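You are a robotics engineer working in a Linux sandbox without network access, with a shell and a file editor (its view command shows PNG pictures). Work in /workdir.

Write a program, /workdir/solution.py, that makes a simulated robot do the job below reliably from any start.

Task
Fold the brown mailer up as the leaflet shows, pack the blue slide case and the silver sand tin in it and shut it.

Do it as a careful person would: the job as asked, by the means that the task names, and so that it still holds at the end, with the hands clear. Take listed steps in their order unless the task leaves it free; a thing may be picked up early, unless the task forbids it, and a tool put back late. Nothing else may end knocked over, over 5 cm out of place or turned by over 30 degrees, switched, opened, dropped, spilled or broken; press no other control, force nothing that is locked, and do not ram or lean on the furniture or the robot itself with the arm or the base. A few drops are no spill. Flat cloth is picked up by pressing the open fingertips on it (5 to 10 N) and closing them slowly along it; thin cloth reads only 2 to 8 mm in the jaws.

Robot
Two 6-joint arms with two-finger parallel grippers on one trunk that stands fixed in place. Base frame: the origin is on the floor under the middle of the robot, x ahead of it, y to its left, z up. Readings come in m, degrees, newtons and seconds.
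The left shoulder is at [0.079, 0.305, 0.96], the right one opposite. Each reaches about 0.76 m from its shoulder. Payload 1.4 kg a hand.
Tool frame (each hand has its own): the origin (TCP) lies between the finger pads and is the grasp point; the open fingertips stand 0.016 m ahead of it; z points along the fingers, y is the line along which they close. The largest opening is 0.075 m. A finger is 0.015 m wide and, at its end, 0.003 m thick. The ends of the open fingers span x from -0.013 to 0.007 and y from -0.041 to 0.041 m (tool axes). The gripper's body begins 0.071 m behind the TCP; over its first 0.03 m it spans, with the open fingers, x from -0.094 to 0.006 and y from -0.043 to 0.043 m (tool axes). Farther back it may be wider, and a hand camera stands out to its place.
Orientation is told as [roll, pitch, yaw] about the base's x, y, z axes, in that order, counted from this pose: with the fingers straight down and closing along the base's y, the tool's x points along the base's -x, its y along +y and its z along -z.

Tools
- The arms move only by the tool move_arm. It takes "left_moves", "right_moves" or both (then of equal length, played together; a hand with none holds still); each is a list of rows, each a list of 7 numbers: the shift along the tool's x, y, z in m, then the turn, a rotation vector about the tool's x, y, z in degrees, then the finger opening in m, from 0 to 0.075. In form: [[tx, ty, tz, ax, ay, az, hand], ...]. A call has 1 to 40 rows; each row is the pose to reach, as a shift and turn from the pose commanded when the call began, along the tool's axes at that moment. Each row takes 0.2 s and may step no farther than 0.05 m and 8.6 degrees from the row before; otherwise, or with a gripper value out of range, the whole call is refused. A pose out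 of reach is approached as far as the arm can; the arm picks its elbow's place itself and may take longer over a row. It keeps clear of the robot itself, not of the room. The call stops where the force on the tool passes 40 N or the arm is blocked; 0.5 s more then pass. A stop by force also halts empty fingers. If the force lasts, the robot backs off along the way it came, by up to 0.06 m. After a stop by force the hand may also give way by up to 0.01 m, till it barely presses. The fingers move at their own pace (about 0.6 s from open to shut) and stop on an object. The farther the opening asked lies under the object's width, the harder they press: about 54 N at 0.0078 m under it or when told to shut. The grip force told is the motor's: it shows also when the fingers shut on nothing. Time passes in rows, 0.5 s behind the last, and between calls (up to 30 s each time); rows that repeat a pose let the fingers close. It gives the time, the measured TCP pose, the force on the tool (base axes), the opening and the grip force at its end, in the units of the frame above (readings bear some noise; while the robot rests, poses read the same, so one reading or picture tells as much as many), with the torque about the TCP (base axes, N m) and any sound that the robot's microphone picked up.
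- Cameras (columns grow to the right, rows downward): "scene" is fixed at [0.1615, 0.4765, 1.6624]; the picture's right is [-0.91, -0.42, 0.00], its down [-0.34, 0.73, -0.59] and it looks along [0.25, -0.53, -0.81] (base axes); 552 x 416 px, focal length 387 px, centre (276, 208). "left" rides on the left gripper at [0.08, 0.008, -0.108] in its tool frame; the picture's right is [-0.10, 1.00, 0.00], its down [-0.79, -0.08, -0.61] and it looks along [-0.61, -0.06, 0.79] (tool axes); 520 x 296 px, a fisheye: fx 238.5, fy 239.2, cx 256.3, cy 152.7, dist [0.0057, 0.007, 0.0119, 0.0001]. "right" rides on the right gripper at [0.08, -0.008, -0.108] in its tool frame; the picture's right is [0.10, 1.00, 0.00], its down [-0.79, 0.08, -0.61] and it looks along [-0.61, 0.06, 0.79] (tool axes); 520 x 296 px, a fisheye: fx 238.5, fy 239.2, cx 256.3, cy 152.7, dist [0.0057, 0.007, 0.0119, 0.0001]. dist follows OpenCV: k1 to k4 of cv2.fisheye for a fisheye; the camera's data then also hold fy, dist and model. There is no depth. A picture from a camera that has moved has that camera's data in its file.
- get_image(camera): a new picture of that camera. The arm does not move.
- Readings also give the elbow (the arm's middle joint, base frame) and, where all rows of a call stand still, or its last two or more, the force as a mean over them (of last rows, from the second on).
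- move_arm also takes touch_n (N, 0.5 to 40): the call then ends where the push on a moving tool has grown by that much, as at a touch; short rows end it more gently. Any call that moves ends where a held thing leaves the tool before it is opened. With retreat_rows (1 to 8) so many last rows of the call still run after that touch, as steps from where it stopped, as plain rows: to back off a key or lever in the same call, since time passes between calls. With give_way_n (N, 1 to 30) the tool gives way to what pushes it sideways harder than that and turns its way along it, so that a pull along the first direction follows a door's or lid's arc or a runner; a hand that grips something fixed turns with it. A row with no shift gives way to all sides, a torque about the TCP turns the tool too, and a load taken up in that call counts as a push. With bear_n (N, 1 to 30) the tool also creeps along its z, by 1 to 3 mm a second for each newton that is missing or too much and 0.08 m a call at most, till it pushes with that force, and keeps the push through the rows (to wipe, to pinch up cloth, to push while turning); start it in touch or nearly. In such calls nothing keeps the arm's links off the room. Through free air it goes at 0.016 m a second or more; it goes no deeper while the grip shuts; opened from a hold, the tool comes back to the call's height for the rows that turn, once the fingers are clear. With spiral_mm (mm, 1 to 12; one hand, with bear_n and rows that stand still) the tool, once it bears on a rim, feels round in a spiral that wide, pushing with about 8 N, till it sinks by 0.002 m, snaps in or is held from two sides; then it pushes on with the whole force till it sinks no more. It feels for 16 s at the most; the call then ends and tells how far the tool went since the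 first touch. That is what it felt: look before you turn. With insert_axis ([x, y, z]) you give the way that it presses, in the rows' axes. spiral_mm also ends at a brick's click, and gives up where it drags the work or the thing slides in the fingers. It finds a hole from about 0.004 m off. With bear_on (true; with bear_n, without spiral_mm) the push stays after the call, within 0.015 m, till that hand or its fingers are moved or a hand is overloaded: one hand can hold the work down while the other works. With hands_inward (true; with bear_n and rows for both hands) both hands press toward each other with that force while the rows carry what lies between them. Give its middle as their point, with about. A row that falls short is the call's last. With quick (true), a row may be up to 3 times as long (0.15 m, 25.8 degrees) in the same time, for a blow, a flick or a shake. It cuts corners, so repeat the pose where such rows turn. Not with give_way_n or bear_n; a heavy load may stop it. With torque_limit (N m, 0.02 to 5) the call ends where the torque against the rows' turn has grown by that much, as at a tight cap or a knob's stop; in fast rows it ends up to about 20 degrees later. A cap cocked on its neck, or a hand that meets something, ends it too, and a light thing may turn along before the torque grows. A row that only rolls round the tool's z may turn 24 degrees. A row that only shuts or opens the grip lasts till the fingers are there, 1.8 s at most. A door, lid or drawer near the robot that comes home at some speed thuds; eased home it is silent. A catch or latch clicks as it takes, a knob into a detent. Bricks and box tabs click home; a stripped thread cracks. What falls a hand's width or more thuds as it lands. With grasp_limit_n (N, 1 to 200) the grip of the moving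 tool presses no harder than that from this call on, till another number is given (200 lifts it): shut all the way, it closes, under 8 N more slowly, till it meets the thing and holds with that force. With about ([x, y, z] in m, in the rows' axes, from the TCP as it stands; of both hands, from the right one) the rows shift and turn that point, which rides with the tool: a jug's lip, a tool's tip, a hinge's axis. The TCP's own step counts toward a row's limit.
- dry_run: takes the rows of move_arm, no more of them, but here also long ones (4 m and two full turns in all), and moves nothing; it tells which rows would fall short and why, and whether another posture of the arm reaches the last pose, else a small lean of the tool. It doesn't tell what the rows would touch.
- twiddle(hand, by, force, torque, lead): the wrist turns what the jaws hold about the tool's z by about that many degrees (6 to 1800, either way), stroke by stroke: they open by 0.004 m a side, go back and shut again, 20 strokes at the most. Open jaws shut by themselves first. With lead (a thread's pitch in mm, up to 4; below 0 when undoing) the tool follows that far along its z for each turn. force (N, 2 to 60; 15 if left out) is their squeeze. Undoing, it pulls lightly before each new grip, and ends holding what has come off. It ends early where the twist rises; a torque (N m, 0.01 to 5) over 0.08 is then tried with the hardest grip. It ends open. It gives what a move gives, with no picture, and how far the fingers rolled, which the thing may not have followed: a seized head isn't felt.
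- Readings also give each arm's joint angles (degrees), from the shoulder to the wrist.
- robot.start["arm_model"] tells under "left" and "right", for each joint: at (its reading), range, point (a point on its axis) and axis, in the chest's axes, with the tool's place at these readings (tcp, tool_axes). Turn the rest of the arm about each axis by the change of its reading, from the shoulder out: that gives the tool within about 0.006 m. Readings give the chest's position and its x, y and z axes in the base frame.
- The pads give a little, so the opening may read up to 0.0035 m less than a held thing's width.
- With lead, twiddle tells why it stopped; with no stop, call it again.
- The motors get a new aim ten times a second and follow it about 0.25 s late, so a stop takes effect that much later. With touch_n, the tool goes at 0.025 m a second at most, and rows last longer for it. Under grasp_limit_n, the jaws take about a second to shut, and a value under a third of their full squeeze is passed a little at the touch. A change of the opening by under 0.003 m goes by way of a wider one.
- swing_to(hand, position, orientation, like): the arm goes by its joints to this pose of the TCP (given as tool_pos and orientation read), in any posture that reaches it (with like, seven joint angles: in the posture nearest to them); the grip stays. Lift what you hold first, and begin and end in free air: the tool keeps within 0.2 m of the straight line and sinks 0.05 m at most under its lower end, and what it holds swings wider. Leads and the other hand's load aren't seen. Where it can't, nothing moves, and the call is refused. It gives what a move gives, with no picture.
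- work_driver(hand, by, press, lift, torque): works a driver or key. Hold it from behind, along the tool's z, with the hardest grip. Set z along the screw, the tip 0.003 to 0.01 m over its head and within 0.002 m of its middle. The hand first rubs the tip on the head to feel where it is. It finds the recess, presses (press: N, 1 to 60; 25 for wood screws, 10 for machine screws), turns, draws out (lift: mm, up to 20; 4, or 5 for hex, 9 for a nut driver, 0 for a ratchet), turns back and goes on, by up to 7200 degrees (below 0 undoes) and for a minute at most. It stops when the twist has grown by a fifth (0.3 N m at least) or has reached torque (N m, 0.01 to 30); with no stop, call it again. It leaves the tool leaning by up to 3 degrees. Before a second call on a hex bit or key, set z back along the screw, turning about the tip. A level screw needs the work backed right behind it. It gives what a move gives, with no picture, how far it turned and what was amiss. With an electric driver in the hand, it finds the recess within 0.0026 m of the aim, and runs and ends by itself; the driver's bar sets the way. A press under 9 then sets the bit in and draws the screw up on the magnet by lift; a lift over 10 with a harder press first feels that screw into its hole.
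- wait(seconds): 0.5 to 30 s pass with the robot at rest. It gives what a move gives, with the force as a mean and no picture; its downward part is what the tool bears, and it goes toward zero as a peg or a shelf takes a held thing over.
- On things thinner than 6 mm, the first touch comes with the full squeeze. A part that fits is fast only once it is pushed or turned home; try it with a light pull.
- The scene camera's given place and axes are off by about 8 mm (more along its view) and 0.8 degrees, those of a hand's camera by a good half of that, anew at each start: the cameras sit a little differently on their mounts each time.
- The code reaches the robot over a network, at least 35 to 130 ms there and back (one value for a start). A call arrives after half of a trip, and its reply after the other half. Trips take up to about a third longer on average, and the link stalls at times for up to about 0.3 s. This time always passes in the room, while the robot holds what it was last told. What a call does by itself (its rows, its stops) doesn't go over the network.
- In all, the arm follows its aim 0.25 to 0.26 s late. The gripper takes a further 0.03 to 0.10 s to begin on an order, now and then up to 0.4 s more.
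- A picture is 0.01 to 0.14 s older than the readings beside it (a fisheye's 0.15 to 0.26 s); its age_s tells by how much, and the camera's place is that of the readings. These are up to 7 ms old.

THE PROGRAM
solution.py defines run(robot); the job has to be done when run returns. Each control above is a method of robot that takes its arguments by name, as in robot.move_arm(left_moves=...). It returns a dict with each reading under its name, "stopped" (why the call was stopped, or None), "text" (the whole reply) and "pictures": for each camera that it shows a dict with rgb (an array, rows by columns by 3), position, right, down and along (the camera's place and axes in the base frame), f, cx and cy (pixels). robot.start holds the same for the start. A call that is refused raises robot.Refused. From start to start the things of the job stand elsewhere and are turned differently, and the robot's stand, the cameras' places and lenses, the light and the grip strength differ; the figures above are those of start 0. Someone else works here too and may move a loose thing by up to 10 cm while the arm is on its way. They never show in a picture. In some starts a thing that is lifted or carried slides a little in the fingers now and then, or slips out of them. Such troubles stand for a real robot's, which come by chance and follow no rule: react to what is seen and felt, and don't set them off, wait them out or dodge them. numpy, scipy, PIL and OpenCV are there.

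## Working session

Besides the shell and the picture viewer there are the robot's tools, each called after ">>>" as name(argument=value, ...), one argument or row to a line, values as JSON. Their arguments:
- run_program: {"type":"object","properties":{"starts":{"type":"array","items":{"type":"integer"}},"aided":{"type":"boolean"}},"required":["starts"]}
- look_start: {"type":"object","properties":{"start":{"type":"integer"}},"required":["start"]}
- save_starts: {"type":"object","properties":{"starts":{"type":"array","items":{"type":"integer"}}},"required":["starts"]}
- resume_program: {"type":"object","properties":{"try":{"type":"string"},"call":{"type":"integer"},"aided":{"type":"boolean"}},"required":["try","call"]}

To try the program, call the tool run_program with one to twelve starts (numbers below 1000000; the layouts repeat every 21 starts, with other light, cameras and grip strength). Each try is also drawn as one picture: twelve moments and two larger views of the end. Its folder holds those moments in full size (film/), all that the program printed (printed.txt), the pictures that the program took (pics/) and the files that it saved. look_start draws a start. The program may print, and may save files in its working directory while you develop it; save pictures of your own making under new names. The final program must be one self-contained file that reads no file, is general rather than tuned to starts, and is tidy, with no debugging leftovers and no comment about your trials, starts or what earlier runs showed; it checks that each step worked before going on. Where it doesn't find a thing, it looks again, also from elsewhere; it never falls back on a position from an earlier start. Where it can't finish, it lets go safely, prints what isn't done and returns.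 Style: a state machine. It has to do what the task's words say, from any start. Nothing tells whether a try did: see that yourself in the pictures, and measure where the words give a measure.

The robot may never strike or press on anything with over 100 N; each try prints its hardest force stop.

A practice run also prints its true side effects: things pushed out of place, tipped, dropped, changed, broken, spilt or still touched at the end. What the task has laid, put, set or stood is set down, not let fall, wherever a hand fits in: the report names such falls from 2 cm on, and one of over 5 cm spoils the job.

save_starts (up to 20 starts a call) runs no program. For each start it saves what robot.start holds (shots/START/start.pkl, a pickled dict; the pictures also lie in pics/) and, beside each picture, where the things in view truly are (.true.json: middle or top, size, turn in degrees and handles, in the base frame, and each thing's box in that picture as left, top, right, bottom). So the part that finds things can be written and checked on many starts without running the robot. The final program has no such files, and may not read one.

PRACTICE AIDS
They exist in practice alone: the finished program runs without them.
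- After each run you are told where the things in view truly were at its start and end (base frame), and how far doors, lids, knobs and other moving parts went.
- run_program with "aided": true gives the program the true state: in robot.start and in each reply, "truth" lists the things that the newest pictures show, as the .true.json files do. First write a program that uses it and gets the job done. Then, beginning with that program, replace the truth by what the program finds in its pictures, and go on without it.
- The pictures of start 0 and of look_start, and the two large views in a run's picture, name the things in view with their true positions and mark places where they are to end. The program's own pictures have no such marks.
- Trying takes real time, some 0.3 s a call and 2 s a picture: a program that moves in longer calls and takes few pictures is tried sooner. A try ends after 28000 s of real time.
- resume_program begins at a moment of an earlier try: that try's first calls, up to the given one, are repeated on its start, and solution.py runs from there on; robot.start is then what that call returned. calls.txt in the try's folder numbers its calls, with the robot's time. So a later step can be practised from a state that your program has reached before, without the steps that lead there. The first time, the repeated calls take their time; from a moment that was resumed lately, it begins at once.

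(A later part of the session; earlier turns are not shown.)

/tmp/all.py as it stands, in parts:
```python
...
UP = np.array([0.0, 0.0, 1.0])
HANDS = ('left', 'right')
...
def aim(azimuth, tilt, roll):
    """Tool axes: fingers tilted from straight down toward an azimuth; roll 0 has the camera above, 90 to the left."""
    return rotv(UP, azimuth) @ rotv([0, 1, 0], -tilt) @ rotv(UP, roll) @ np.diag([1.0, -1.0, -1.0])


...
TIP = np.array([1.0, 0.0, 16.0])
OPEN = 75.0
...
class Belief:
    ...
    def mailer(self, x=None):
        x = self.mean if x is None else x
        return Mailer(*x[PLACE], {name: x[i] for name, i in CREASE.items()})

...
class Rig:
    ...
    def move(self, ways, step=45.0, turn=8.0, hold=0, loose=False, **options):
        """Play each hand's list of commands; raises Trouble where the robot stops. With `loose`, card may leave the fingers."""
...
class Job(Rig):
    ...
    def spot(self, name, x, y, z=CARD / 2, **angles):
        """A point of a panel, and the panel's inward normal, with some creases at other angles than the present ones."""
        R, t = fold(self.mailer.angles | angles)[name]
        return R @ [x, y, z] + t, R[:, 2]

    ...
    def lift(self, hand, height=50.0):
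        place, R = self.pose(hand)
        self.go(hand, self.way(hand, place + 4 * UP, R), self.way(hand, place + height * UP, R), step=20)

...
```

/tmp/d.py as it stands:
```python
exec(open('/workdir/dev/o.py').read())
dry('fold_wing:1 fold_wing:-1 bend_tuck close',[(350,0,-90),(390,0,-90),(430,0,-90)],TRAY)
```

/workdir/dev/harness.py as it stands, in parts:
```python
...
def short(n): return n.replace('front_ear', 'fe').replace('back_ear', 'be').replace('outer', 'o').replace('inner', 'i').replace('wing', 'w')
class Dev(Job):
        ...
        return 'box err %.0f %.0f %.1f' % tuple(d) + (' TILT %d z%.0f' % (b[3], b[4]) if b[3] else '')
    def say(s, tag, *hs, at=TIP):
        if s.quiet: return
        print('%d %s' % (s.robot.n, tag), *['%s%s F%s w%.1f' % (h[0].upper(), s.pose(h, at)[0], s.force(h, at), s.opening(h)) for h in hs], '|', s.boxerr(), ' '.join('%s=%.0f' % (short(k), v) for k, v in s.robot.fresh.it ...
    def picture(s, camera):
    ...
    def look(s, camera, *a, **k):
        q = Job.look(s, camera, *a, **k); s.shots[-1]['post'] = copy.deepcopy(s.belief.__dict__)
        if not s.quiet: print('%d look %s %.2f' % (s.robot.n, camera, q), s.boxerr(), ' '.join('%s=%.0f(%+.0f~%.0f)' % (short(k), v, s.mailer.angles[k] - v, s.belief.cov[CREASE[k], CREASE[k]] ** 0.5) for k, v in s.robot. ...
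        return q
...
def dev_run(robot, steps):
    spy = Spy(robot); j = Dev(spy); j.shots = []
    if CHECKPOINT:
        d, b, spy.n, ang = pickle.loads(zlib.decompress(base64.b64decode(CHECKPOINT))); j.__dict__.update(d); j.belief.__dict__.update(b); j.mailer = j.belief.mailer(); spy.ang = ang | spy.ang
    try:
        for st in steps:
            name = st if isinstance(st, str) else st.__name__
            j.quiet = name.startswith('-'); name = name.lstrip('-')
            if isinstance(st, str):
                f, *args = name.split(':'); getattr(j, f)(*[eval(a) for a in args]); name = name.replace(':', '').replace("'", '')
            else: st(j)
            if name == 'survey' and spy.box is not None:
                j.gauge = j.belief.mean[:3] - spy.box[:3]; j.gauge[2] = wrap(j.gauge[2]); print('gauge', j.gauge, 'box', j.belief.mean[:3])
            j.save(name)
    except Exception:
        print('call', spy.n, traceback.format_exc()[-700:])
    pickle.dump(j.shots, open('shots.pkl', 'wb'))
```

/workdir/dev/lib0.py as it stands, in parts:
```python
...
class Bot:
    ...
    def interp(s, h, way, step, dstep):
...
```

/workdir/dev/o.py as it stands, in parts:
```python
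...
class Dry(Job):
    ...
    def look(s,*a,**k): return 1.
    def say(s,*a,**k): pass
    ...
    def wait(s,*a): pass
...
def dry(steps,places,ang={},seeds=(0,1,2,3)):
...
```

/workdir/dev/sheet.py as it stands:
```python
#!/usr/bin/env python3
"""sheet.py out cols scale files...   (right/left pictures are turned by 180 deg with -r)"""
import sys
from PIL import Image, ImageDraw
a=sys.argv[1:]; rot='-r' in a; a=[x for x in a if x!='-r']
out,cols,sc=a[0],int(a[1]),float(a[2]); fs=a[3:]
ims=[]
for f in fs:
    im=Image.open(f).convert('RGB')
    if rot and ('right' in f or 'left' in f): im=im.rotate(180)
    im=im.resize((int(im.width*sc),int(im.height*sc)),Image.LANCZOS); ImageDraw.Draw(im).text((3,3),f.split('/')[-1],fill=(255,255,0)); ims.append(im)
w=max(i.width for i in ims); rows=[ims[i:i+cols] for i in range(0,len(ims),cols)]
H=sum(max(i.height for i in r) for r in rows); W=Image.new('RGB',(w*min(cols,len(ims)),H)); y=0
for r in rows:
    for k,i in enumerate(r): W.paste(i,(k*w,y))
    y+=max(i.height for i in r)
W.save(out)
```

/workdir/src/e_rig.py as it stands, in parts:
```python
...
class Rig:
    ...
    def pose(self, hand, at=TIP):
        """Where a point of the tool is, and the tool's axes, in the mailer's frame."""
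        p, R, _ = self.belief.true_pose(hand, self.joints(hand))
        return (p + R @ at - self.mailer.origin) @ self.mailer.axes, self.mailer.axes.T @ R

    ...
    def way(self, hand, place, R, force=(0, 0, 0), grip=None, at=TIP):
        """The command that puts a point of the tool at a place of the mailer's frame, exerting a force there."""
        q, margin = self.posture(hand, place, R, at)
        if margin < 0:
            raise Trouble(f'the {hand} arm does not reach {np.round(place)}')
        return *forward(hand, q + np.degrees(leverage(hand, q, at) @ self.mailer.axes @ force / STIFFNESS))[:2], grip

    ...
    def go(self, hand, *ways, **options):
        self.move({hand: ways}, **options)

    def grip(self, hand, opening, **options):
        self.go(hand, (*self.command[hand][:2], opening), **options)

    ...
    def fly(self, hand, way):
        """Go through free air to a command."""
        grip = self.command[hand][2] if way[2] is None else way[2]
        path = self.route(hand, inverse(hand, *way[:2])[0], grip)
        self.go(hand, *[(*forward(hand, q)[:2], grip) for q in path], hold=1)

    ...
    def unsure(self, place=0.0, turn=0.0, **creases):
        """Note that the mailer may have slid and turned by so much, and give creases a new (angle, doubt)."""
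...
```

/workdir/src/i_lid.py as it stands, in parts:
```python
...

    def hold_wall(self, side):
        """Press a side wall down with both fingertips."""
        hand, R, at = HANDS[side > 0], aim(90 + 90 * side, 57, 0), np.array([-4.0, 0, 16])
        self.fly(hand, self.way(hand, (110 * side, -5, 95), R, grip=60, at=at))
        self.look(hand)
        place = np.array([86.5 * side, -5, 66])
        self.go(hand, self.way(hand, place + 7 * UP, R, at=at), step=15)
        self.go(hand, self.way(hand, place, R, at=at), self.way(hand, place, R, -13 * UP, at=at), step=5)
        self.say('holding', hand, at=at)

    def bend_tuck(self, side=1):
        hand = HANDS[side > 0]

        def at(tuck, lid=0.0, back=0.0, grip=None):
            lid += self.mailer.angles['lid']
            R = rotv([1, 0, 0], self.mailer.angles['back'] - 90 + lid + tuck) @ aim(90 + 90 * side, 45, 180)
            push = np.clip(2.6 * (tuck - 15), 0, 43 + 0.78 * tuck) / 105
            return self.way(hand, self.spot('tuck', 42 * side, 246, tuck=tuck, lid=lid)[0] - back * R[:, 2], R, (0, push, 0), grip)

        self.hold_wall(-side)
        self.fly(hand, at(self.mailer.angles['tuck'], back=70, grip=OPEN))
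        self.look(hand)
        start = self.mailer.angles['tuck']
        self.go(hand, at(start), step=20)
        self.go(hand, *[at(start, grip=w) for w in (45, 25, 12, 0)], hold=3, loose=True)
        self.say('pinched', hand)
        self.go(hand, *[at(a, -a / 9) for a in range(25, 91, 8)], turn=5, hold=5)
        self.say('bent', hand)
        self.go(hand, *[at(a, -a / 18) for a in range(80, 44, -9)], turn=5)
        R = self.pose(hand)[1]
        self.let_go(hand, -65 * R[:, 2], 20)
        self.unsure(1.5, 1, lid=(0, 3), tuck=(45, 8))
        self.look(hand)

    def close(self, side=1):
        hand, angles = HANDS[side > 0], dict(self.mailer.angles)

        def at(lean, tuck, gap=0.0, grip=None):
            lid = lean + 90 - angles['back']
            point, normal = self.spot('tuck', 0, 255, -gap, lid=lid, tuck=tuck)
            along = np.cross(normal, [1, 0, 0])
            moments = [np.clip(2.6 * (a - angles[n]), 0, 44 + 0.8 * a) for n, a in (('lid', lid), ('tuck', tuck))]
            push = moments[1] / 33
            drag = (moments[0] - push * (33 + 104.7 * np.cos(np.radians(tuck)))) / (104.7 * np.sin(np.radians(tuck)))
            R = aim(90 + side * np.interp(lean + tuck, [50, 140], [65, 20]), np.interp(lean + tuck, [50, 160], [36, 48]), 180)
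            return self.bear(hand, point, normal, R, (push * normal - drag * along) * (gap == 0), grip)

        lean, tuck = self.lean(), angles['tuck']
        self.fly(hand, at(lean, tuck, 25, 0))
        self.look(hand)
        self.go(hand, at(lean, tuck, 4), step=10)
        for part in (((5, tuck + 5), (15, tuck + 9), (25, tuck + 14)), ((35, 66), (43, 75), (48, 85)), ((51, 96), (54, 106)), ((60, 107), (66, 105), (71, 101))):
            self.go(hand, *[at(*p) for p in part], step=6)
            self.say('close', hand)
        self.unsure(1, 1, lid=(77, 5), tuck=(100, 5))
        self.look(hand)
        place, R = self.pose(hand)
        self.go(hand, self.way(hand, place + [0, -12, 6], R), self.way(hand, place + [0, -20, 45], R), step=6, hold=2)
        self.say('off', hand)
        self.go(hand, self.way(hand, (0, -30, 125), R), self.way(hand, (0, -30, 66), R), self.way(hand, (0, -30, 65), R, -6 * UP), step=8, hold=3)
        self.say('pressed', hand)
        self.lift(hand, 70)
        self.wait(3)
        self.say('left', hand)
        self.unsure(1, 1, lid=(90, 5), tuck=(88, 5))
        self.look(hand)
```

View /workdir/runs/043_start6/film.png

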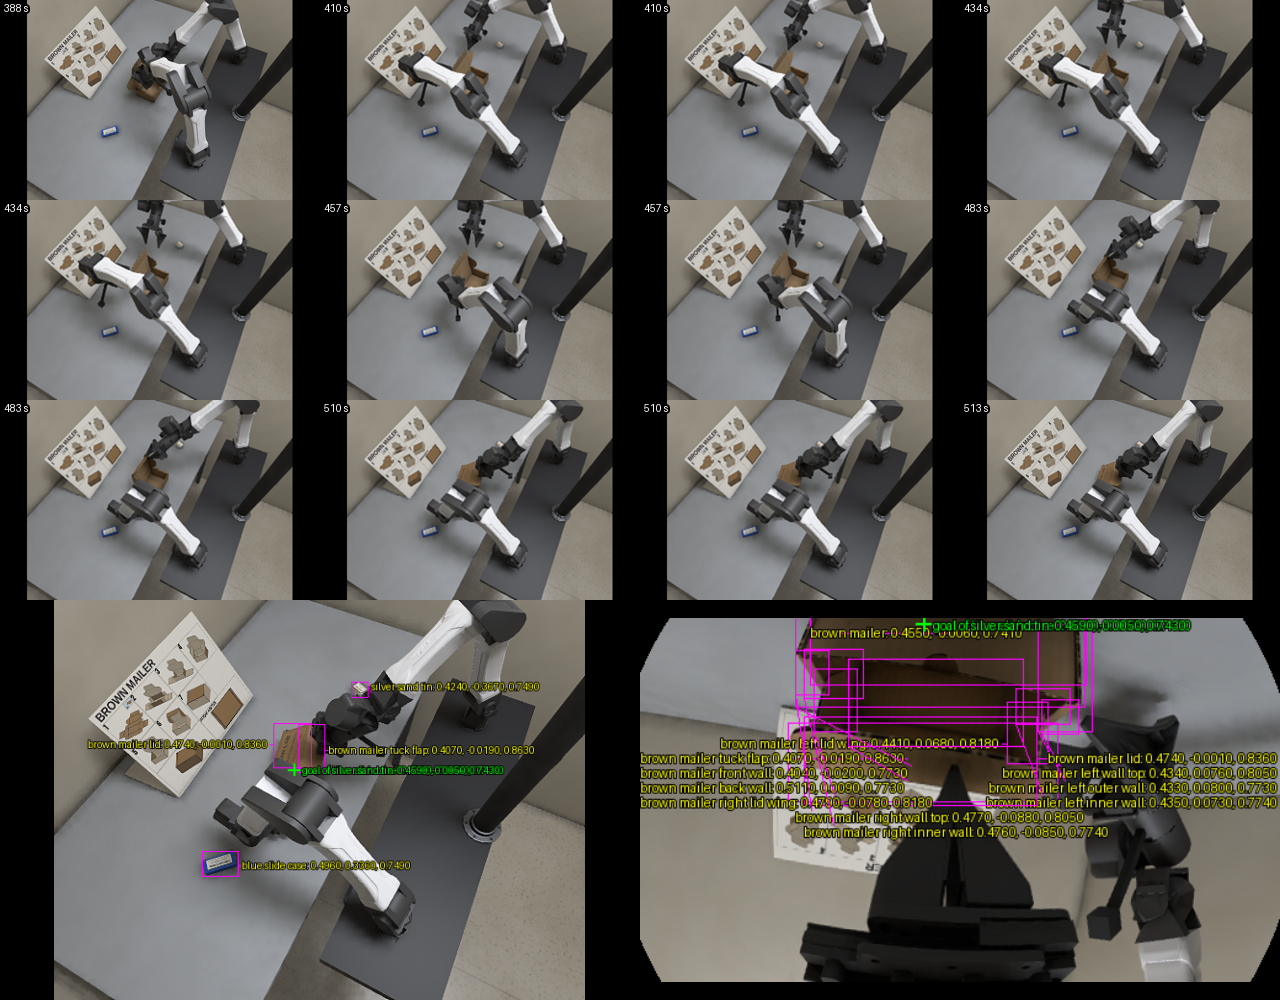

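```bash
cd /workdir
python3 - <<'E'
s=open('/workdir/src/i_lid.py').read()
a=s.index("    def hold_wall"); b=s.index("    def bend_tuck")
s=s[:a]+'''    def hold_wall(self, side, force=13.0):
        """Press a side wall down with both fingertips."""
        hand, R, at = HANDS[side > 0], aim(90 + 90 * side, 42, 0), np.array([-4.0, 0, 16])
        self.fly(hand, self.way(hand, (115 * side, -3, 95), R, grip=OPEN, at=at))
        self.look(hand)
        place = np.array([87.5 * side, -3, 66])
        self.settle(hand, place + 5 * UP, R, at=at, step=15)
        self.go(hand, self.way(hand, place, R, at=at), self.way(hand, place, R, -force * UP, at=at), step=5)
        self.say('holding', hand, at=at)

'''+s[b:]
a=s.index("    def close")
s=s[:a]+'''    def close(self, side=1):
        hand, angles = HANDS[side > 0], dict(self.mailer.angles)
        self.lift(HANDS[side < 0], 25)
        self.hold_wall(-side, 20)

        def at(lean, tuck, gap=0.0):
            lid = lean + 90 - angles['back']
            point, normal = self.spot('tuck', -30 * side, 255, -gap, lid=lid, tuck=tuck)
            moments = [np.clip(2.6 * (a - angles[n]), 0, 44 + 0.8 * a) for n, a in (('lid', lid), ('tuck', tuck))]
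            push = moments[1] / 33
            drag = (moments[0] - push * (33 + 104.7 * np.cos(np.radians(tuck)))) / (104.7 * np.sin(np.radians(tuck)))
            R = aim(90 + side * np.interp(lean + tuck, [50, 140], [65, 25]), np.interp(lean + tuck, [50, 160], [36, 48]), 180)
            x, y, _ = normal @ R
            return point - normal * (5.5 * abs(x) + 2.8 * abs(y)), R, (push * normal - drag * np.cross(normal, [1, 0, 0])) * (gap == 0)

        lean, tuck = self.lean(), angles['tuck']
        self.fly(hand, self.way(hand, *at(lean, tuck, 25), grip=0))
        self.look(hand)
        self.go(hand, self.way(hand, *at(lean, tuck, 4)), step=10)
        for part in (((5, tuck + 5), (15, tuck + 9), (25, tuck + 14)), ((33, 66), (39, 76), (43, 86)), ((46, 96), (49, 105))):
            self.go(hand, *[self.way(hand, *at(*p)) for p in part], step=6)
            self.say('close', hand)
        miss = self.settle(hand, *at(52, 106), step=5)
        print(at(52, 106)[0], miss)
        self.say('entry', hand)
        self.unsure(2, 1.5, back=(85, 3), lid=(58, 6), tuck=(103, 8))
        self.look(hand)
        self.go(hand, *[self.way(hand, place + miss, R, force) for place, R, force in (at(58, 107), at(65, 105), at(72, 101))], step=6)
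        self.say('in', hand)
        place, R = self.pose(hand)
        self.go(hand, self.way(hand, place + [0, -14, 6], R), self.way(hand, place + [0, -20, 45], R), step=6, hold=2)
        self.say('off', hand)
        self.go(hand, self.way(hand, (0, -30, 125), R), self.way(hand, (0, -30, 66), R), self.way(hand, (0, -30, 65), R, -6 * UP), step=8, hold=3)
        self.say('pressed', hand)
        self.lift(hand, 70)
        self.lift(HANDS[side < 0], 70)
        self.wait(3)
        self.say('left', hand)
        self.unsure(1, 1, lid=(90, 8), tuck=(88, 5))
        self.look(hand)

'''
open('/workdir/src/i_lid.py','w').write(s)
s=open('/workdir/src/e_rig.py').read()
s=s.replace('''    def grip(self, hand''','''    def settle(self, hand, place, R, force=(0, 0, 0), at=TIP, **options):
        """Go to a place and make up for the arm's lag; returns the shift that this took."""
        shift = np.zeros(3)
        for _ in range(4):
            self.go(hand, self.way(hand, place + shift, R, force, at=at), **options)
            miss = place - self.pose(hand, at)[0]
            if np.linalg.norm(miss) < 1.3:
                break
            shift = shift + np.clip(miss, -5, 5)
        return shift

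    def grip(self, hand''')
open('/workdir/src/e_rig.py','w').write(s)
E
python3 /tmp/d.py | cut -c1-200 | tail -5; ./mk "close" 043/bend_tuck
```

```text
[-30.  -38.2  99.2] [ -3.1 -12.5  -7. ]
(430, 0, -90) | 1 | fold_wing:1 11 | fold_wing:-1 (0, 'left', array([  9.,  28.,  56.,  88.,  43., -78.]), array([-142.,   16.,  300.])) | bend_tuck 15 | close 15
[-30.  -38.2  99.2] [ -2.3 -11.6  -6.7]
(430, 0, -90) | 2 | fold_wing:1 8 | fold_wing:-1 (0, 'left', array([  9.,  30.,  57.,  88.,  41., -79.]), array([-142.,   27.,  301.])) | bend_tuck 16 | close 16
(430, 0, -90) | 3 | fold_wing:1 FAIL the left arm does not reach [-133.   72.  179.]
/workdir/runs/043_start6/ck_bend_tuck.pkl call 223
```

>>> resume_program(
  try="043_start6",
  call=223,
  aided=true,
)

```text
start 6: the program ran to its end; ended at 529 s after 23 calls; force stops 0; side effects: sample mailer flap is still touched; picture: runs/044_start6/film.png
truly, at the start (base frame, m): brown mailer middle [0.461, 0.053, 0.741], turned 172.0 degrees; blue slide case middle [0.496, 0.336, 0.749], turned 46.0 degrees; brown mailer inside top [0.46, 0.049, 0.743], turned 172.0 degrees; silver sand tin middle [0.424, -0.367, 0.749], turned -23.0 degrees; brown mailer right lid wing middle [0.337, -0.1, 0.741], turned to 0.0 degrees (shut 90.0, open 0.0); brown mailer right back ear middle [0.341, -0.014, 0.741], turned to 0.0 degrees (shut 90.0, open 0.0); brown mailer lid middle [0.436, -0.114, 0.741], turned to -0.0 degrees (shut 90.0, open 0.0); brown mailer tuck flap middle [0.424, -0.194, 0.741], turned to -0.0 degrees (shut 90.0, open 0.0); brown mailer back wall middle [0.448, -0.032, 0.741], turned to -0.0 degrees (shut 90.0, open 0.0); brown mailer right outer wall middle [0.342, 0.071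, 0.741], turned to -0.0 degrees (shut 90.0, open 0.0); brown mailer right wall top middle [0.308, 0.076, 0.741], turned to 0.0 degrees (shut 90.0, open 0.0); brown mailer right inner wall middle [0.274, 0.081, 0.741], turned to 0.0 degrees (shut 90.0, open 0.0); brown mailer left lid wing middle [0.535, -0.129, 0.741], turned to 0.0 degrees (shut 90.0, open 0.0); brown mailer left back ear middle [0.556, -0.046, 0.741], turned to 0.0 degrees (shut 90.0, open 0.0); brown mailer right front ear middle [0.366, 0.152, 0.741], turned to -0.0 degrees (shut 90.0, open 0.0); brown mailer front wall middle [0.473, 0.137, 0.741], turned to 0.0 degrees (shut 90.0, open 0.0)
truly, at the end (base frame, m): brown mailer middle [0.459, -0.006, 0.741], turned -78.0 degrees; blue slide case middle [0.496, 0.336, 0.749], turned 46.0 degrees; brown mailer inside top [0.463, -0.006, 0.743], turned -78.0 degrees; silver sand tin middle [0.424, -0.367, 0.749], turned -23.0 degrees; brown mailer tuck flap middle [0.44, -0.01, 0.896], turned to 57.8 degrees (shut 90.0, open 0.0); brown mailer left lid wing middle [0.458, 0.07, 0.838], turned to 94.5 degrees (shut 90.0, open 0.0); brown mailer left wall top middle [0.441, 0.077, 0.805], turned to 84.5 degrees (shut 90.0, open 0.0); brown mailer lid middle [0.493, 0.001, 0.85], turned to 36.2 degrees (shut 90.0, open 0.0); brown mailer left outer wall middle [0.44, 0.08, 0.773], turned to 89.6 degrees (shut 90.0, open 0.0); brown mailer left inner wall middle [0.442, 0.073, 0.774], turned to 94.9 degrees (shut 90.0, open 0.0); brown mailer front wall middle [0.407, -0.018, 0.773], turned to 91.2 degrees (shut 90.0, open 0.0); brown mailer right lid wing middle [0.489, -0.077, 0.838], turned to 94.2 degrees (shut 90.0, open 0.0); brown mailer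 right wall top middle [0.477, -0.09, 0.805], turned to 86.1 degrees (shut 90.0, open 0.0); brown mailer right front ear middle [0.448, -0.096, 0.771], turned to 89.5 degrees (shut 90.0, open 0.0); brown mailer right inner wall middle [0.476, -0.086, 0.774], turned to 93.2 degrees (shut 90.0, open 0.0); brown mailer right outer wall middle [0.477, -0.093, 0.773], turned to 89.6 degrees (shut 90.0, open 0.0)
truly, parts that move: brown mailer right lid wing turns from 90 (shut) to 0 (open) degrees: 0 at the start, 0 to 172 on the way, 94.2 at the end; brown mailer right back ear turns from 90 (shut) to 0 (open) degrees: 0 at the start, 0 to 89.4 on the way, 89.4 at the end; brown mailer lid turns from 90 (shut) to 0 (open) degrees: -0 at the start, -7.4 to 67.1 on the way, 36.2 at the end; brown mailer tuck flap turns from 90 (shut) to 0 (open) degrees: -0 at the start, -0 to 103.1 on the way, 57.8 at the end; brown mailer back wall turns from 90 (shut) to 0 (open) degrees: -0 at the start, -0 to 91.2 on the way, 83.6 at the end; brown mailer right outer wall turns from 90 (shut) to 0 (open) degrees: -0 at the start, -0 to 89.6 on the way, 89.6 at the end; brown mailer right wall top turns from 90 (shut) to 0 (open) degrees: 0 at the start, 0 to 86.1 on the way, 86.1 at the end; brown mailer right inner wall turns from 90 (shut) to 0 (open) degrees: 0 at the start, 0 to 93.3 on the way, 93.2 at the end
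226 look left 0.77 box err 0 -0 -0.5 front=90(+1~0) back=84(+1~0) tuck=44(-1~1) w-=95(+0~1) fe-=90(+1~3) o-=90(+1~1) top-=85(+4~3) i-=94(-3~3) w+=94(-3~2) be+=89(+0~4) top+=86(+4~3)
229 holding L[-92.1  -8.   58. ] F[ -0.4   0.4 -18.1] w74.8 | box err 0 -1 -0.5 front=90 back=84 tuck=44 w-=95 fe-=90 o-=90 top-=85 i-=94 w+=94 top+=86 i+=93
231 look right 0.90 box err 0 -1 -0.4 front=90(+1~0) back=84(+1~0) tuck=44(-1~1) w-=95(+0~1) fe-=90(+1~3) be-=90(-0~3) o-=90(+0~0) top-=85(+4~3) i-=94(-3~3) w+=94(-3~2) top+=86(+4~3)
233 close R[-32.4 -15.6 168.4] F[ 1.5 -1.5  1. ] w0.0 | box err -1 -1 -0.4 front=90 back=91 lid=21 tuck=66 w-=95 fe-=90 be-=90 o-=90 top-=85 i-=94 w+=94 top+=86
234 close R[-28.6 -44.2 117.2] F[ 0.8  2.  -1.2] w0.0 | box err -1 -1 -0.4 front=90 back=91 lid=48 tuck=85 w-=95 fe-=90 be-=90 o-=90 top-=85 i-=94 w+=94 top+=86
235 close R[-28.5 -33.9 105.7] F[-0.2  3.3 -0.9] w0.0 | box err -1 -1 -0.4 front=90 back=84 lid=60 tuck=103 w-=95 fe-=90 be-=90 o-=90 top-=85 i-=94 w+=94 top+=86
[-30.  -38.4  99.3] [-8.1 -6.4 -0.7]
238 entry R[-29.3 -38.4  98.7] F[-1.4  1.2  0.2] w0.0 | box err -3 -7 -3.4 front=90 back=84 lid=66 tuck=93 w-=95 fe-=90 be-=90 o-=90 top-=85 i-=94 w+=94 top+=86
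239 look right 0.84 box err 0 3 0.3 front=90(+1~0) back=84(+3~2) lid=66(-3~2) tuck=93(+5~4) w-=95(+0~1) o-=90(+0~0) top-=85(+4~3) i-=94(-3~3) w+=94(-3~2) fe+=90(-0~4) top+=86(+4~2) i+=93(-4~2)
240 in R[-42.9 -38.1  82.1] F[ -5.3   7.7 -10.3] w0.0 | box err 2 -12 -1.7 front=91 back=83 lid=67 tuck=94 w-=95 o-=90 top-=85 i-=94 w+=94 fe+=90 top+=86 i+=93
241 off R[-44.6 -57.8 127.3] F[ 0.8 -1.6  1.1] w0.0 | box err 2 -12 -1.7 front=91 back=84 lid=52 tuck=62 w-=95 o-=90 top-=85 i-=94 w+=94 fe+=90 top+=86 i+=93
242 pressed R[ -4.2 -30.8  65.4] F[ 1.8 -1.4 -4.7] w0.0 | box err -2 -21 -7.7 front=91 lid=55 tuck=103 w-=95 o-=90 top-=85 i-=95 w+=94 fe+=90 o+=90 top+=86 i+=93
245 left R[ -4.  -30.8 135.9] F[-0.4  1.2 -0.7] w0.0 | box err -3 -21 -7.7 front=91 lid=36 tuck=58 w-=94 o-=90 top-=84 i-=95 w+=94 fe+=90 o+=90 top+=86 i+=93
246 look right 0.42 box err -3 -21 -7.7 front=91(-0~0) lid=36(+54~8) tuck=58(+30~5) w-=94(+0~1) o-=90(+1~0) top-=84(+5~3) i-=95(-4~3) w+=94(-3~2) fe+=90(-0~4) o+=90(-1~0) top+=86(+4~2) i+=93(-4~2)
CHECKPOINT close call 246 t=529
```

```bash
cd /workdir; python3 - <<'E'
s=open('/workdir/src/i_lid.py').read()
s=s.replace("""        self.say('holding', hand, at=at)
""","""        self.say('holding', hand, at=at)
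        return lambda push: self.way(hand, place, R, -force * UP - push * [1, 1, 0], at=at)
""")
s=s.replace("""        self.lift(HANDS[side < 0], 25)
        self.hold_wall(-side, 20)
""","""        holder = HANDS[side < 0]
        self.lift(holder, 25)
        brace = self.hold_wall(-side, 15)
""")
a=s.index("        for part in (((5, tuck + 5)"); b=s.index("        place, R = self.pose(hand)\n        self.go(hand, self.way(hand, place + [0, -14, 6]")
s=s[:a]+'''        for part in (((5, tuck + 5), (15, tuck + 9), (25, tuck + 14), (33, 66), (39, 76), (43, 86)), ((46, 96), (49, 105), (53, 109)), ((60, 109), (66, 107), (73, 102))):
            steps = [at(*p) for a, b in zip(((lean, tuck),) + part, part) for p in np.linspace(a, b, 4)[1:]]
            lean, tuck = part[-1]
            self.move({hand: [self.way(hand, *step) for step in steps], holder: [brace(step[2]) for step in steps]})
            print(steps[-1][0], steps[-1][2])
            self.say('close', hand, holder)
'''+s[b:]
s=s.replace("""        self.go(hand, self.way(hand, place + [0, -14, 6], R), self.way(hand, place + [0, -20, 45], R), step=6, hold=2)
""","""        self.move({hand: [self.way(hand, place + [0, -12, 3], R), self.way(hand, place + [0, -20, 45], R)], holder: [brace(np.zeros(3))]}, step=8, hold=2)
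""")
open('/workdir/src/i_lid.py','w').write(s)
s=open('/workdir/dev/harness.py').read()
s=s.replace("' '.join('%s=%.0f' % (short(k), v) for k, v in s.robot.fresh.items() if abs(v) > 1.5))","' '.join('%s=%.0f' % (short(k), v) for k, v in s.robot.fresh.items() if s.news(k, v)))")
s=s.replace("for k, v in s.robot.fresh.items() if abs(v) > 1.5 or abs(s.mailer.angles[k]) > 2))","for k, v in s.robot.fresh.items() if s.news(k, v) or (abs(s.mailer.angles[k] - v) > 4 and k[:3] not in ('top', 'inn'))))")
s=s.replace("    def say(s, tag","    def news(s, k, v):\n        new = abs(s.told.get(k, 0) - v) > 1.5\n        if new: s.told[k] = v\n        return new\n    told = {}\n    def say(s, tag")
s=s.replace("spy.ang = ang | spy.ang","spy.ang = ang | spy.ang; j.told.update(spy.ang)")
open('/workdir/dev/harness.py','w').write(s)
E
./mk "close" 043/bend_tuck
```

```text
/workdir/runs/043_start6/ck_bend_tuck.pkl call 223
```

>>> resume_program(
  try="043_start6",
  call=223,
  aided=true,
)

```text
start 6: the program ran to its end; ended at 522 s after 18 calls; force stops 0; side effects: sample mailer flap is still touched; picture: runs/045_start6/film.png
truly, at the start (base frame, m): brown mailer middle [0.461, 0.053, 0.741], turned 172.0 degrees; blue slide case middle [0.496, 0.336, 0.749], turned 46.0 degrees; brown mailer inside top [0.46, 0.049, 0.743], turned 172.0 degrees; silver sand tin middle [0.424, -0.367, 0.749], turned -23.0 degrees; brown mailer right lid wing middle [0.337, -0.1, 0.741], turned to 0.0 degrees (shut 90.0, open 0.0); brown mailer right back ear middle [0.341, -0.014, 0.741], turned to 0.0 degrees (shut 90.0, open 0.0); brown mailer lid middle [0.436, -0.114, 0.741], turned to -0.0 degrees (shut 90.0, open 0.0); brown mailer tuck flap middle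 [0.424, -0.194, 0.741], turned to -0.0 degrees (shut 90.0, open 0.0); brown mailer back wall middle [0.448, -0.032, 0.741], turned to -0.0 degrees (shut 90.0, open 0.0); brown mailer right outer wall middle [0.342, 0.071, 0.741], turned to -0.0 degrees (shut 90.0, open 0.0); brown mailer right wall top middle [0.308, 0.076, 0.741], turned to 0.0 degrees (shut 90.0, open 0.0); brown mailer right inner wall middle [0.274, 0.081, 0.741], turned to 0.0 degrees (shut 90.0, open 0.0); brown mailer left lid wing middle [0.535, -0.129, 0.741], turned to 0.0 degrees (shut 90.0, open 0.0); brown mailer left back ear middle [0.556, -0.046, 0.741], turned to 0.0 degrees (shut 90.0, open 0.0); brown mailer right front ear middle [0.366, 0.152, 0.741], turned to -0.0 degrees (shut 90.0, open 0.0); brown mailer front wall middle [0.473, 0.137, 0.741], turned to 0.0 degrees (shut 90.0, open 0.0)
truly, at the end (base frame, m): brown mailer middle [0.459, -0.009, 0.741], turned -74.0 degrees; blue slide case middle [0.496, 0.336, 0.749], turned 46.0 degrees; brown mailer inside top [0.463, -0.008, 0.743], turned -74.0 degrees; silver sand tin middle [0.424, -0.367, 0.749], turned -23.0 degrees; brown mailer tuck flap middle [0.411, -0.022, 0.859], turned to 52.5 degrees (shut 90.0, open 0.0); brown mailer left lid wing middle [0.443, 0.065, 0.817], turned to 94.5 degrees (shut 90.0, open 0.0); brown mailer left wall top middle [0.435, 0.073, 0.805], turned to 84.7 degrees (shut 90.0, open 0.0); brown mailer front wall middle [0.407, -0.023, 0.773], turned to 91.2 degrees (shut 90.0, open 0.0); brown mailer lid middle [0.477, -0.003, 0.836], turned to 59.5 degrees (shut 90.0, open 0.0); brown mailer left outer wall middle [0.434, 0.076, 0.773], turned to 89.6 degrees (shut 90.0, open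 0.0); brown mailer left inner wall middle [0.436, 0.07, 0.774], turned to 94.6 degrees (shut 90.0, open 0.0); brown mailer right lid wing middle [0.484, -0.08, 0.817], turned to 94.2 degrees (shut 90.0, open 0.0); brown mailer right wall top middle [0.482, -0.091, 0.805], turned to 86.1 degrees (shut 90.0, open 0.0); brown mailer right front ear middle [0.454, -0.099, 0.771], turned to 89.5 degrees (shut 90.0, open 0.0); brown mailer right inner wall middle [0.481, -0.087, 0.774], turned to 93.2 degrees (shut 90.0, open 0.0); brown mailer right outer wall middle [0.483, -0.094, 0.773], turned to 89.6 degrees (shut 90.0, open 0.0)
truly, parts that move: brown mailer right lid wing turns from 90 (shut) to 0 (open) degrees: 0 at the start, 0 to 94.3 on the way, 94.2 at the end; brown mailer right back ear turns from 90 (shut) to 0 (open) degrees: 0 at the start, 0 to 89.4 on the way, 89.4 at the end; brown mailer lid turns from 90 (shut) to 0 (open) degrees: -0 at the start, -0.4 to 86.9 on the way, 59.5 at the end; brown mailer tuck flap turns from 90 (shut) to 0 (open) degrees: -0 at the start, -0 to 89.5 on the way, 52.5 at the end; brown mailer back wall turns from 90 (shut) to 0 (open) degrees: -0 at the start, -0 to 91.2 on the way, 83.7 at the end; brown mailer right outer wall turns from 90 (shut) to 0 (open) degrees: -0 at the start, -0 to 89.6 on the way, 89.6 at the end; brown mailer right wall top turns from 90 (shut) to 0 (open) degrees: 0 at the start, 0 to 86.1 on the way, 86.1 at the end; brown mailer right inner wall turns from 90 (shut) to 0 (open) degrees: 0 at the start, 0 to 93.3 on the way, 93.2 at the end
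226 look left 0.75 box err 1 -1 0.4 
229 holding L[-91.2  -5.   61.5] F[  0.9   0.1 -14.6] w75.1 | box err -0 -1 0.4 
231 look right 0.91 box err -1 -1 0.5 
[-30.  -38.9 122.3] [ 0.   1.7 -2.9]
233 close R[-27.8 -45.  117.8] F[-0.4  3.1 -3.1] w0.0 L[-86.   -7.2  64.1] F[ -1.1  -1.7 -13.3] w75.2 | box err -1 -1 -0.5 back=91 lid=49 tuck=82
[-30.  -37.8  96.9] [ 0.   4.1 -0.3]
234 close R[-19.7 -34.3  98.3] F[-4.   7.  -5.3] w0.0 L[-86.6  -8.3  62.5] F[ -1.6  -4.4 -12.6] w75.2 | box err -5 -13 -7.5 TILT 1 z1 back=84 lid=67 tuck=90
[-30.  -48.2  62.1] [0.  3.8 0.3]
235 close R[-16.  -40.4  67. ] F[-6.8  8.9 -8.6] w0.0 L[-87.6  -6.1  62.1] F[ -0.8  -4.1 -12.8] w75.2 | box err -4 -20 -10.5 lid=85 tuck=66
236 off R[-17.8 -58.9 111.5] F[ 1.8 -3.1  3.3] w0.0 | box err -4 -21 -10.5 lid=62 tuck=55
237 pressed R[ 11.2 -42.1  49.4] F[ 1.1 -2.   1.7] w0.0 | box err -6 -32 -15.5 lid=87 tuck=60
240 left R[  9.6 -41.2 119.3] F[ 0.8 -1.3  1.8] w0.0 | box err -7 -32 -15.5 lid=60 tuck=52
241 look right 0.43 box err -7 -32 -15.5 lid=60(+30~8) tuck=52(+36~5)
CHECKPOINT close call 241 t=522
```

```bash
cd /workdir; ls runs/045_start6/pics/*.png; python3 dev/sheet.py pics/a.png 2 1.5 runs/045_start6/pics/*.png
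```

```text
runs/045_start6/pics/273_right.png
runs/045_start6/pics/276_left.png
runs/045_start6/pics/281_right.png
runs/045_start6/pics/292_right.png
```

View /workdir/pics/a.png

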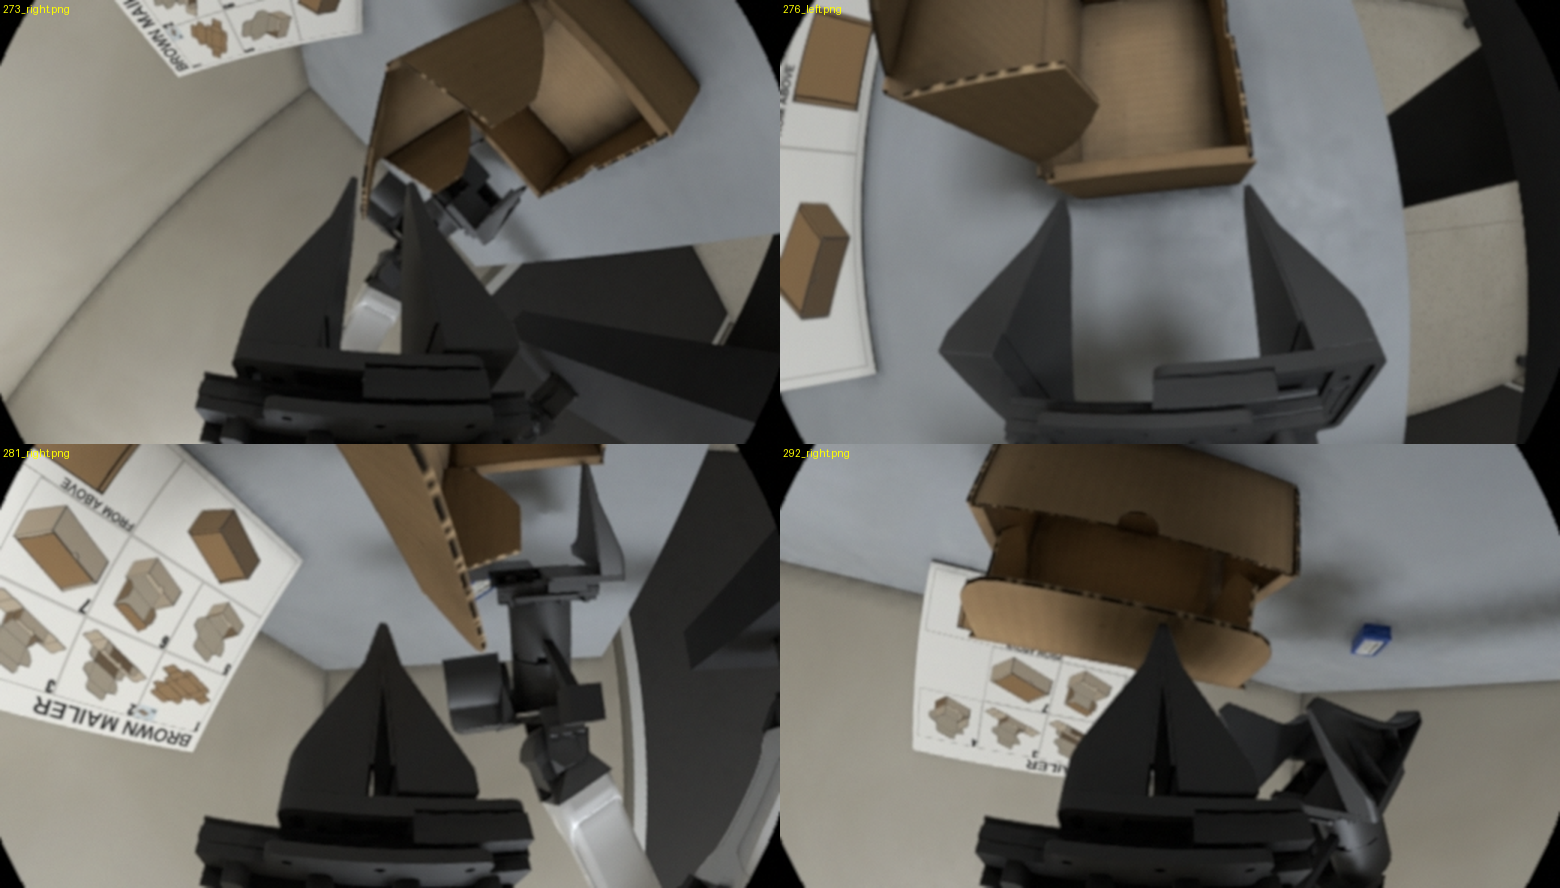

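```bash
cd /workdir; python3 - <<'E'
s=open('/workdir/src/i_lid.py').read()
s=s.replace('"""Press a side wall down with both fingertips."""','"""Press a side wall down, near its front end; returns what makes the command that also withstands a push."""')
s=s.replace("(115 * side, -3, 95), R, grip=OPEN, at=at)","(112 * side, -22, 95), R, grip=0, at=at)").replace("np.array([87.5 * side, -3, 66])","np.array([87 * side, -22, 66])")
s=s.replace("self.spot('tuck', -30 * side, 255","self.spot('tuck', -42 * side, 255").replace("self.hold_wall(-side, 15)","self.hold_wall(-side, 17)")
s=s.replace("-force * UP - push * [1, 1, 0]","-force * UP - push * [0.6, 0.6, 0]")
open('/workdir/src/i_lid.py','w').write(s)
E
./mk "close" 043/bend_tuck
```

```text
/workdir/runs/043_start6/ck_bend_tuck.pkl call 223
```

>>> resume_program(
  try="043_start6",
  call=223,
  aided=true,
)

```text
start 6: the program ran to its end; ended at 523 s after 18 calls; force stops 0; side effects: none; picture: runs/046_start6/film.png
truly, at the start (base frame, m): brown mailer middle [0.461, 0.053, 0.741], turned 172.0 degrees; blue slide case middle [0.496, 0.336, 0.749], turned 46.0 degrees; brown mailer inside top [0.46, 0.049, 0.743], turned 172.0 degrees; silver sand tin middle [0.424, -0.367, 0.749], turned -23.0 degrees; brown mailer right lid wing middle [0.337, -0.1, 0.741], turned to 0.0 degrees (shut 90.0, open 0.0); brown mailer right back ear middle [0.341, -0.014, 0.741], turned to 0.0 degrees (shut 90.0, open 0.0); brown mailer lid middle [0.436, -0.114, 0.741], turned to -0.0 degrees (shut 90.0, open 0.0); brown mailer tuck flap middle [0.424, -0.194, 0.741], turned to -0.0 degrees (shut 90.0, open 0.0); brown mailer back wall middle [0.448, -0.032, 0.741], turned to -0.0 degrees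 (shut 90.0, open 0.0); brown mailer right outer wall middle [0.342, 0.071, 0.741], turned to -0.0 degrees (shut 90.0, open 0.0); brown mailer right wall top middle [0.308, 0.076, 0.741], turned to 0.0 degrees (shut 90.0, open 0.0); brown mailer right inner wall middle [0.274, 0.081, 0.741], turned to 0.0 degrees (shut 90.0, open 0.0); brown mailer left lid wing middle [0.535, -0.129, 0.741], turned to 0.0 degrees (shut 90.0, open 0.0); brown mailer left back ear middle [0.556, -0.046, 0.741], turned to 0.0 degrees (shut 90.0, open 0.0); brown mailer right front ear middle [0.366, 0.152, 0.741], turned to -0.0 degrees (shut 90.0, open 0.0); brown mailer front wall middle [0.473, 0.137, 0.741], turned to 0.0 degrees (shut 90.0, open 0.0)
truly, at the end (base frame, m): brown mailer middle [0.427, -0.003, 0.741], turned -89.0 degrees; blue slide case middle [0.496, 0.336, 0.749], turned 46.0 degrees; brown mailer inside top [0.431, -0.003, 0.743], turned -89.0 degrees; silver sand tin middle [0.424, -0.367, 0.749], turned -23.0 degrees; brown mailer left wall top middle [0.426, 0.082, 0.805], turned to 84.7 degrees (shut 90.0, open 0.0); brown mailer lid middle [0.436, -0.003, 0.802], turned to 98.9 degrees (shut 90.0, open 0.0); brown mailer front wall middle [0.373, -0.004, 0.773], turned to 90.1 degrees (shut 90.0, open 0.0); brown mailer tuck flap middle [0.38, -0.004, 0.772], turned to 79.9 degrees (shut 90.0, open 0.0); brown mailer left lid wing middle [0.435, 0.073, 0.779], turned to 94.6 degrees (shut 90.0, open 0.0); brown mailer left inner wall middle [0.426, 0.079, 0.774], turned to 94.6 degrees (shut 90.0, open 0.0); brown mailer left outer wall middle [0.426, 0.086, 0.773], turned to 89.6 degrees (shut 90.0, open 0.0); brown mailer right wall top middle [0.429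, -0.088, 0.805], turned to 86.1 degrees (shut 90.0, open 0.0); brown mailer right lid wing middle [0.438, -0.078, 0.779], turned to 94.3 degrees (shut 90.0, open 0.0); brown mailer right front ear middle [0.399, -0.089, 0.772], turned to 89.5 degrees (shut 90.0, open 0.0); brown mailer right inner wall middle [0.429, -0.084, 0.774], turned to 93.2 degrees (shut 90.0, open 0.0); brown mailer right outer wall middle [0.429, -0.091, 0.773], turned to 89.6 degrees (shut 90.0, open 0.0)
truly, parts that move: brown mailer right lid wing turns from 90 (shut) to 0 (open) degrees: 0 at the start, 0 to 94.3 on the way, 94.3 at the end; brown mailer right back ear turns from 90 (shut) to 0 (open) degrees: 0 at the start, 0 to 89.4 on the way, 89.4 at the end; brown mailer lid turns from 90 (shut) to 0 (open) degrees: -0 at the start, -0.4 to 99 on the way, 98.9 at the end; brown mailer tuck flap turns from 90 (shut) to 0 (open) degrees: -0 at the start, -0 to 112.1 on the way, 79.9 at the end; brown mailer back wall turns from 90 (shut) to 0 (open) degrees: -0 at the start, -0 to 91.2 on the way, 83.5 at the end; brown mailer right outer wall turns from 90 (shut) to 0 (open) degrees: -0 at the start, -0 to 89.6 on the way, 89.6 at the end; brown mailer right wall top turns from 90 (shut) to 0 (open) degrees: 0 at the start, 0 to 86.1 on the way, 86.1 at the end; brown mailer right inner wall turns from 90 (shut) to 0 (open) degrees: 0 at the start, 0 to 93.3 on the way, 93.2 at the end
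226 look left 0.69 box err -0 -1 0.4 
229 holding L[-90.1 -26.3  60.8] F[ -0.1   0.6 -15.9] w0.2 | box err -0 -1 0.4 
231 look right 0.85 box err -0 -1 0.5 
[-42.  -39.  122.2] [ 0.   1.7 -2.9]
233 close R[-40.2 -45.5 118.2] F[-0.6  3.7 -3.8] w0.0 L[-85.7 -26.8  64.2] F[ -0.7  -0.8 -15.4] w0.2 | box err -0 -1 -0.5 back=91 lid=49 tuck=81
[-42.  -37.8  96.8] [ 0.   4.1 -0.3]
234 close R[-40.1 -35.9 100.2] F[-2.4  6.9 -4.5] w0.0 L[-85.7 -27.2  64.2] F[ -1.1  -2.6 -15.4] w0.2 | box err -0 -1 -0.5 back=84 lid=64 tuck=107
[-42.  -48.3  62. ] [0.  3.8 0.3]
235 close R[-41.8 -40.9  67.8] F[-0.8  3.  -1.1] w0.0 L[-86.  -27.2  64.3] F[ -0.6  -2.4 -15.7] w0.2 | box err -0 -1 -0.5 lid=73 tuck=112
236 off R[-43.1 -60.6 111.8] F[ 1.5 -2.2  2.7] w0.0 | box err -0 -1 -0.5 tuck=97
237 pressed R[  0.8 -31.3  63.3] F[ 0.5 -0.4 -5.3] w0.0 | box err -0 -1 -0.5 lid=99 tuck=80
240 left R[  1.2 -30.1 133.7] F[ 0.1 -0.3  0.6] w0.0 | box err -1 -0 -0.5 
241 look right 0.87 box err -1 0 -0.3 tuck=80(+8~5)
CHECKPOINT close call 241 t=522
```

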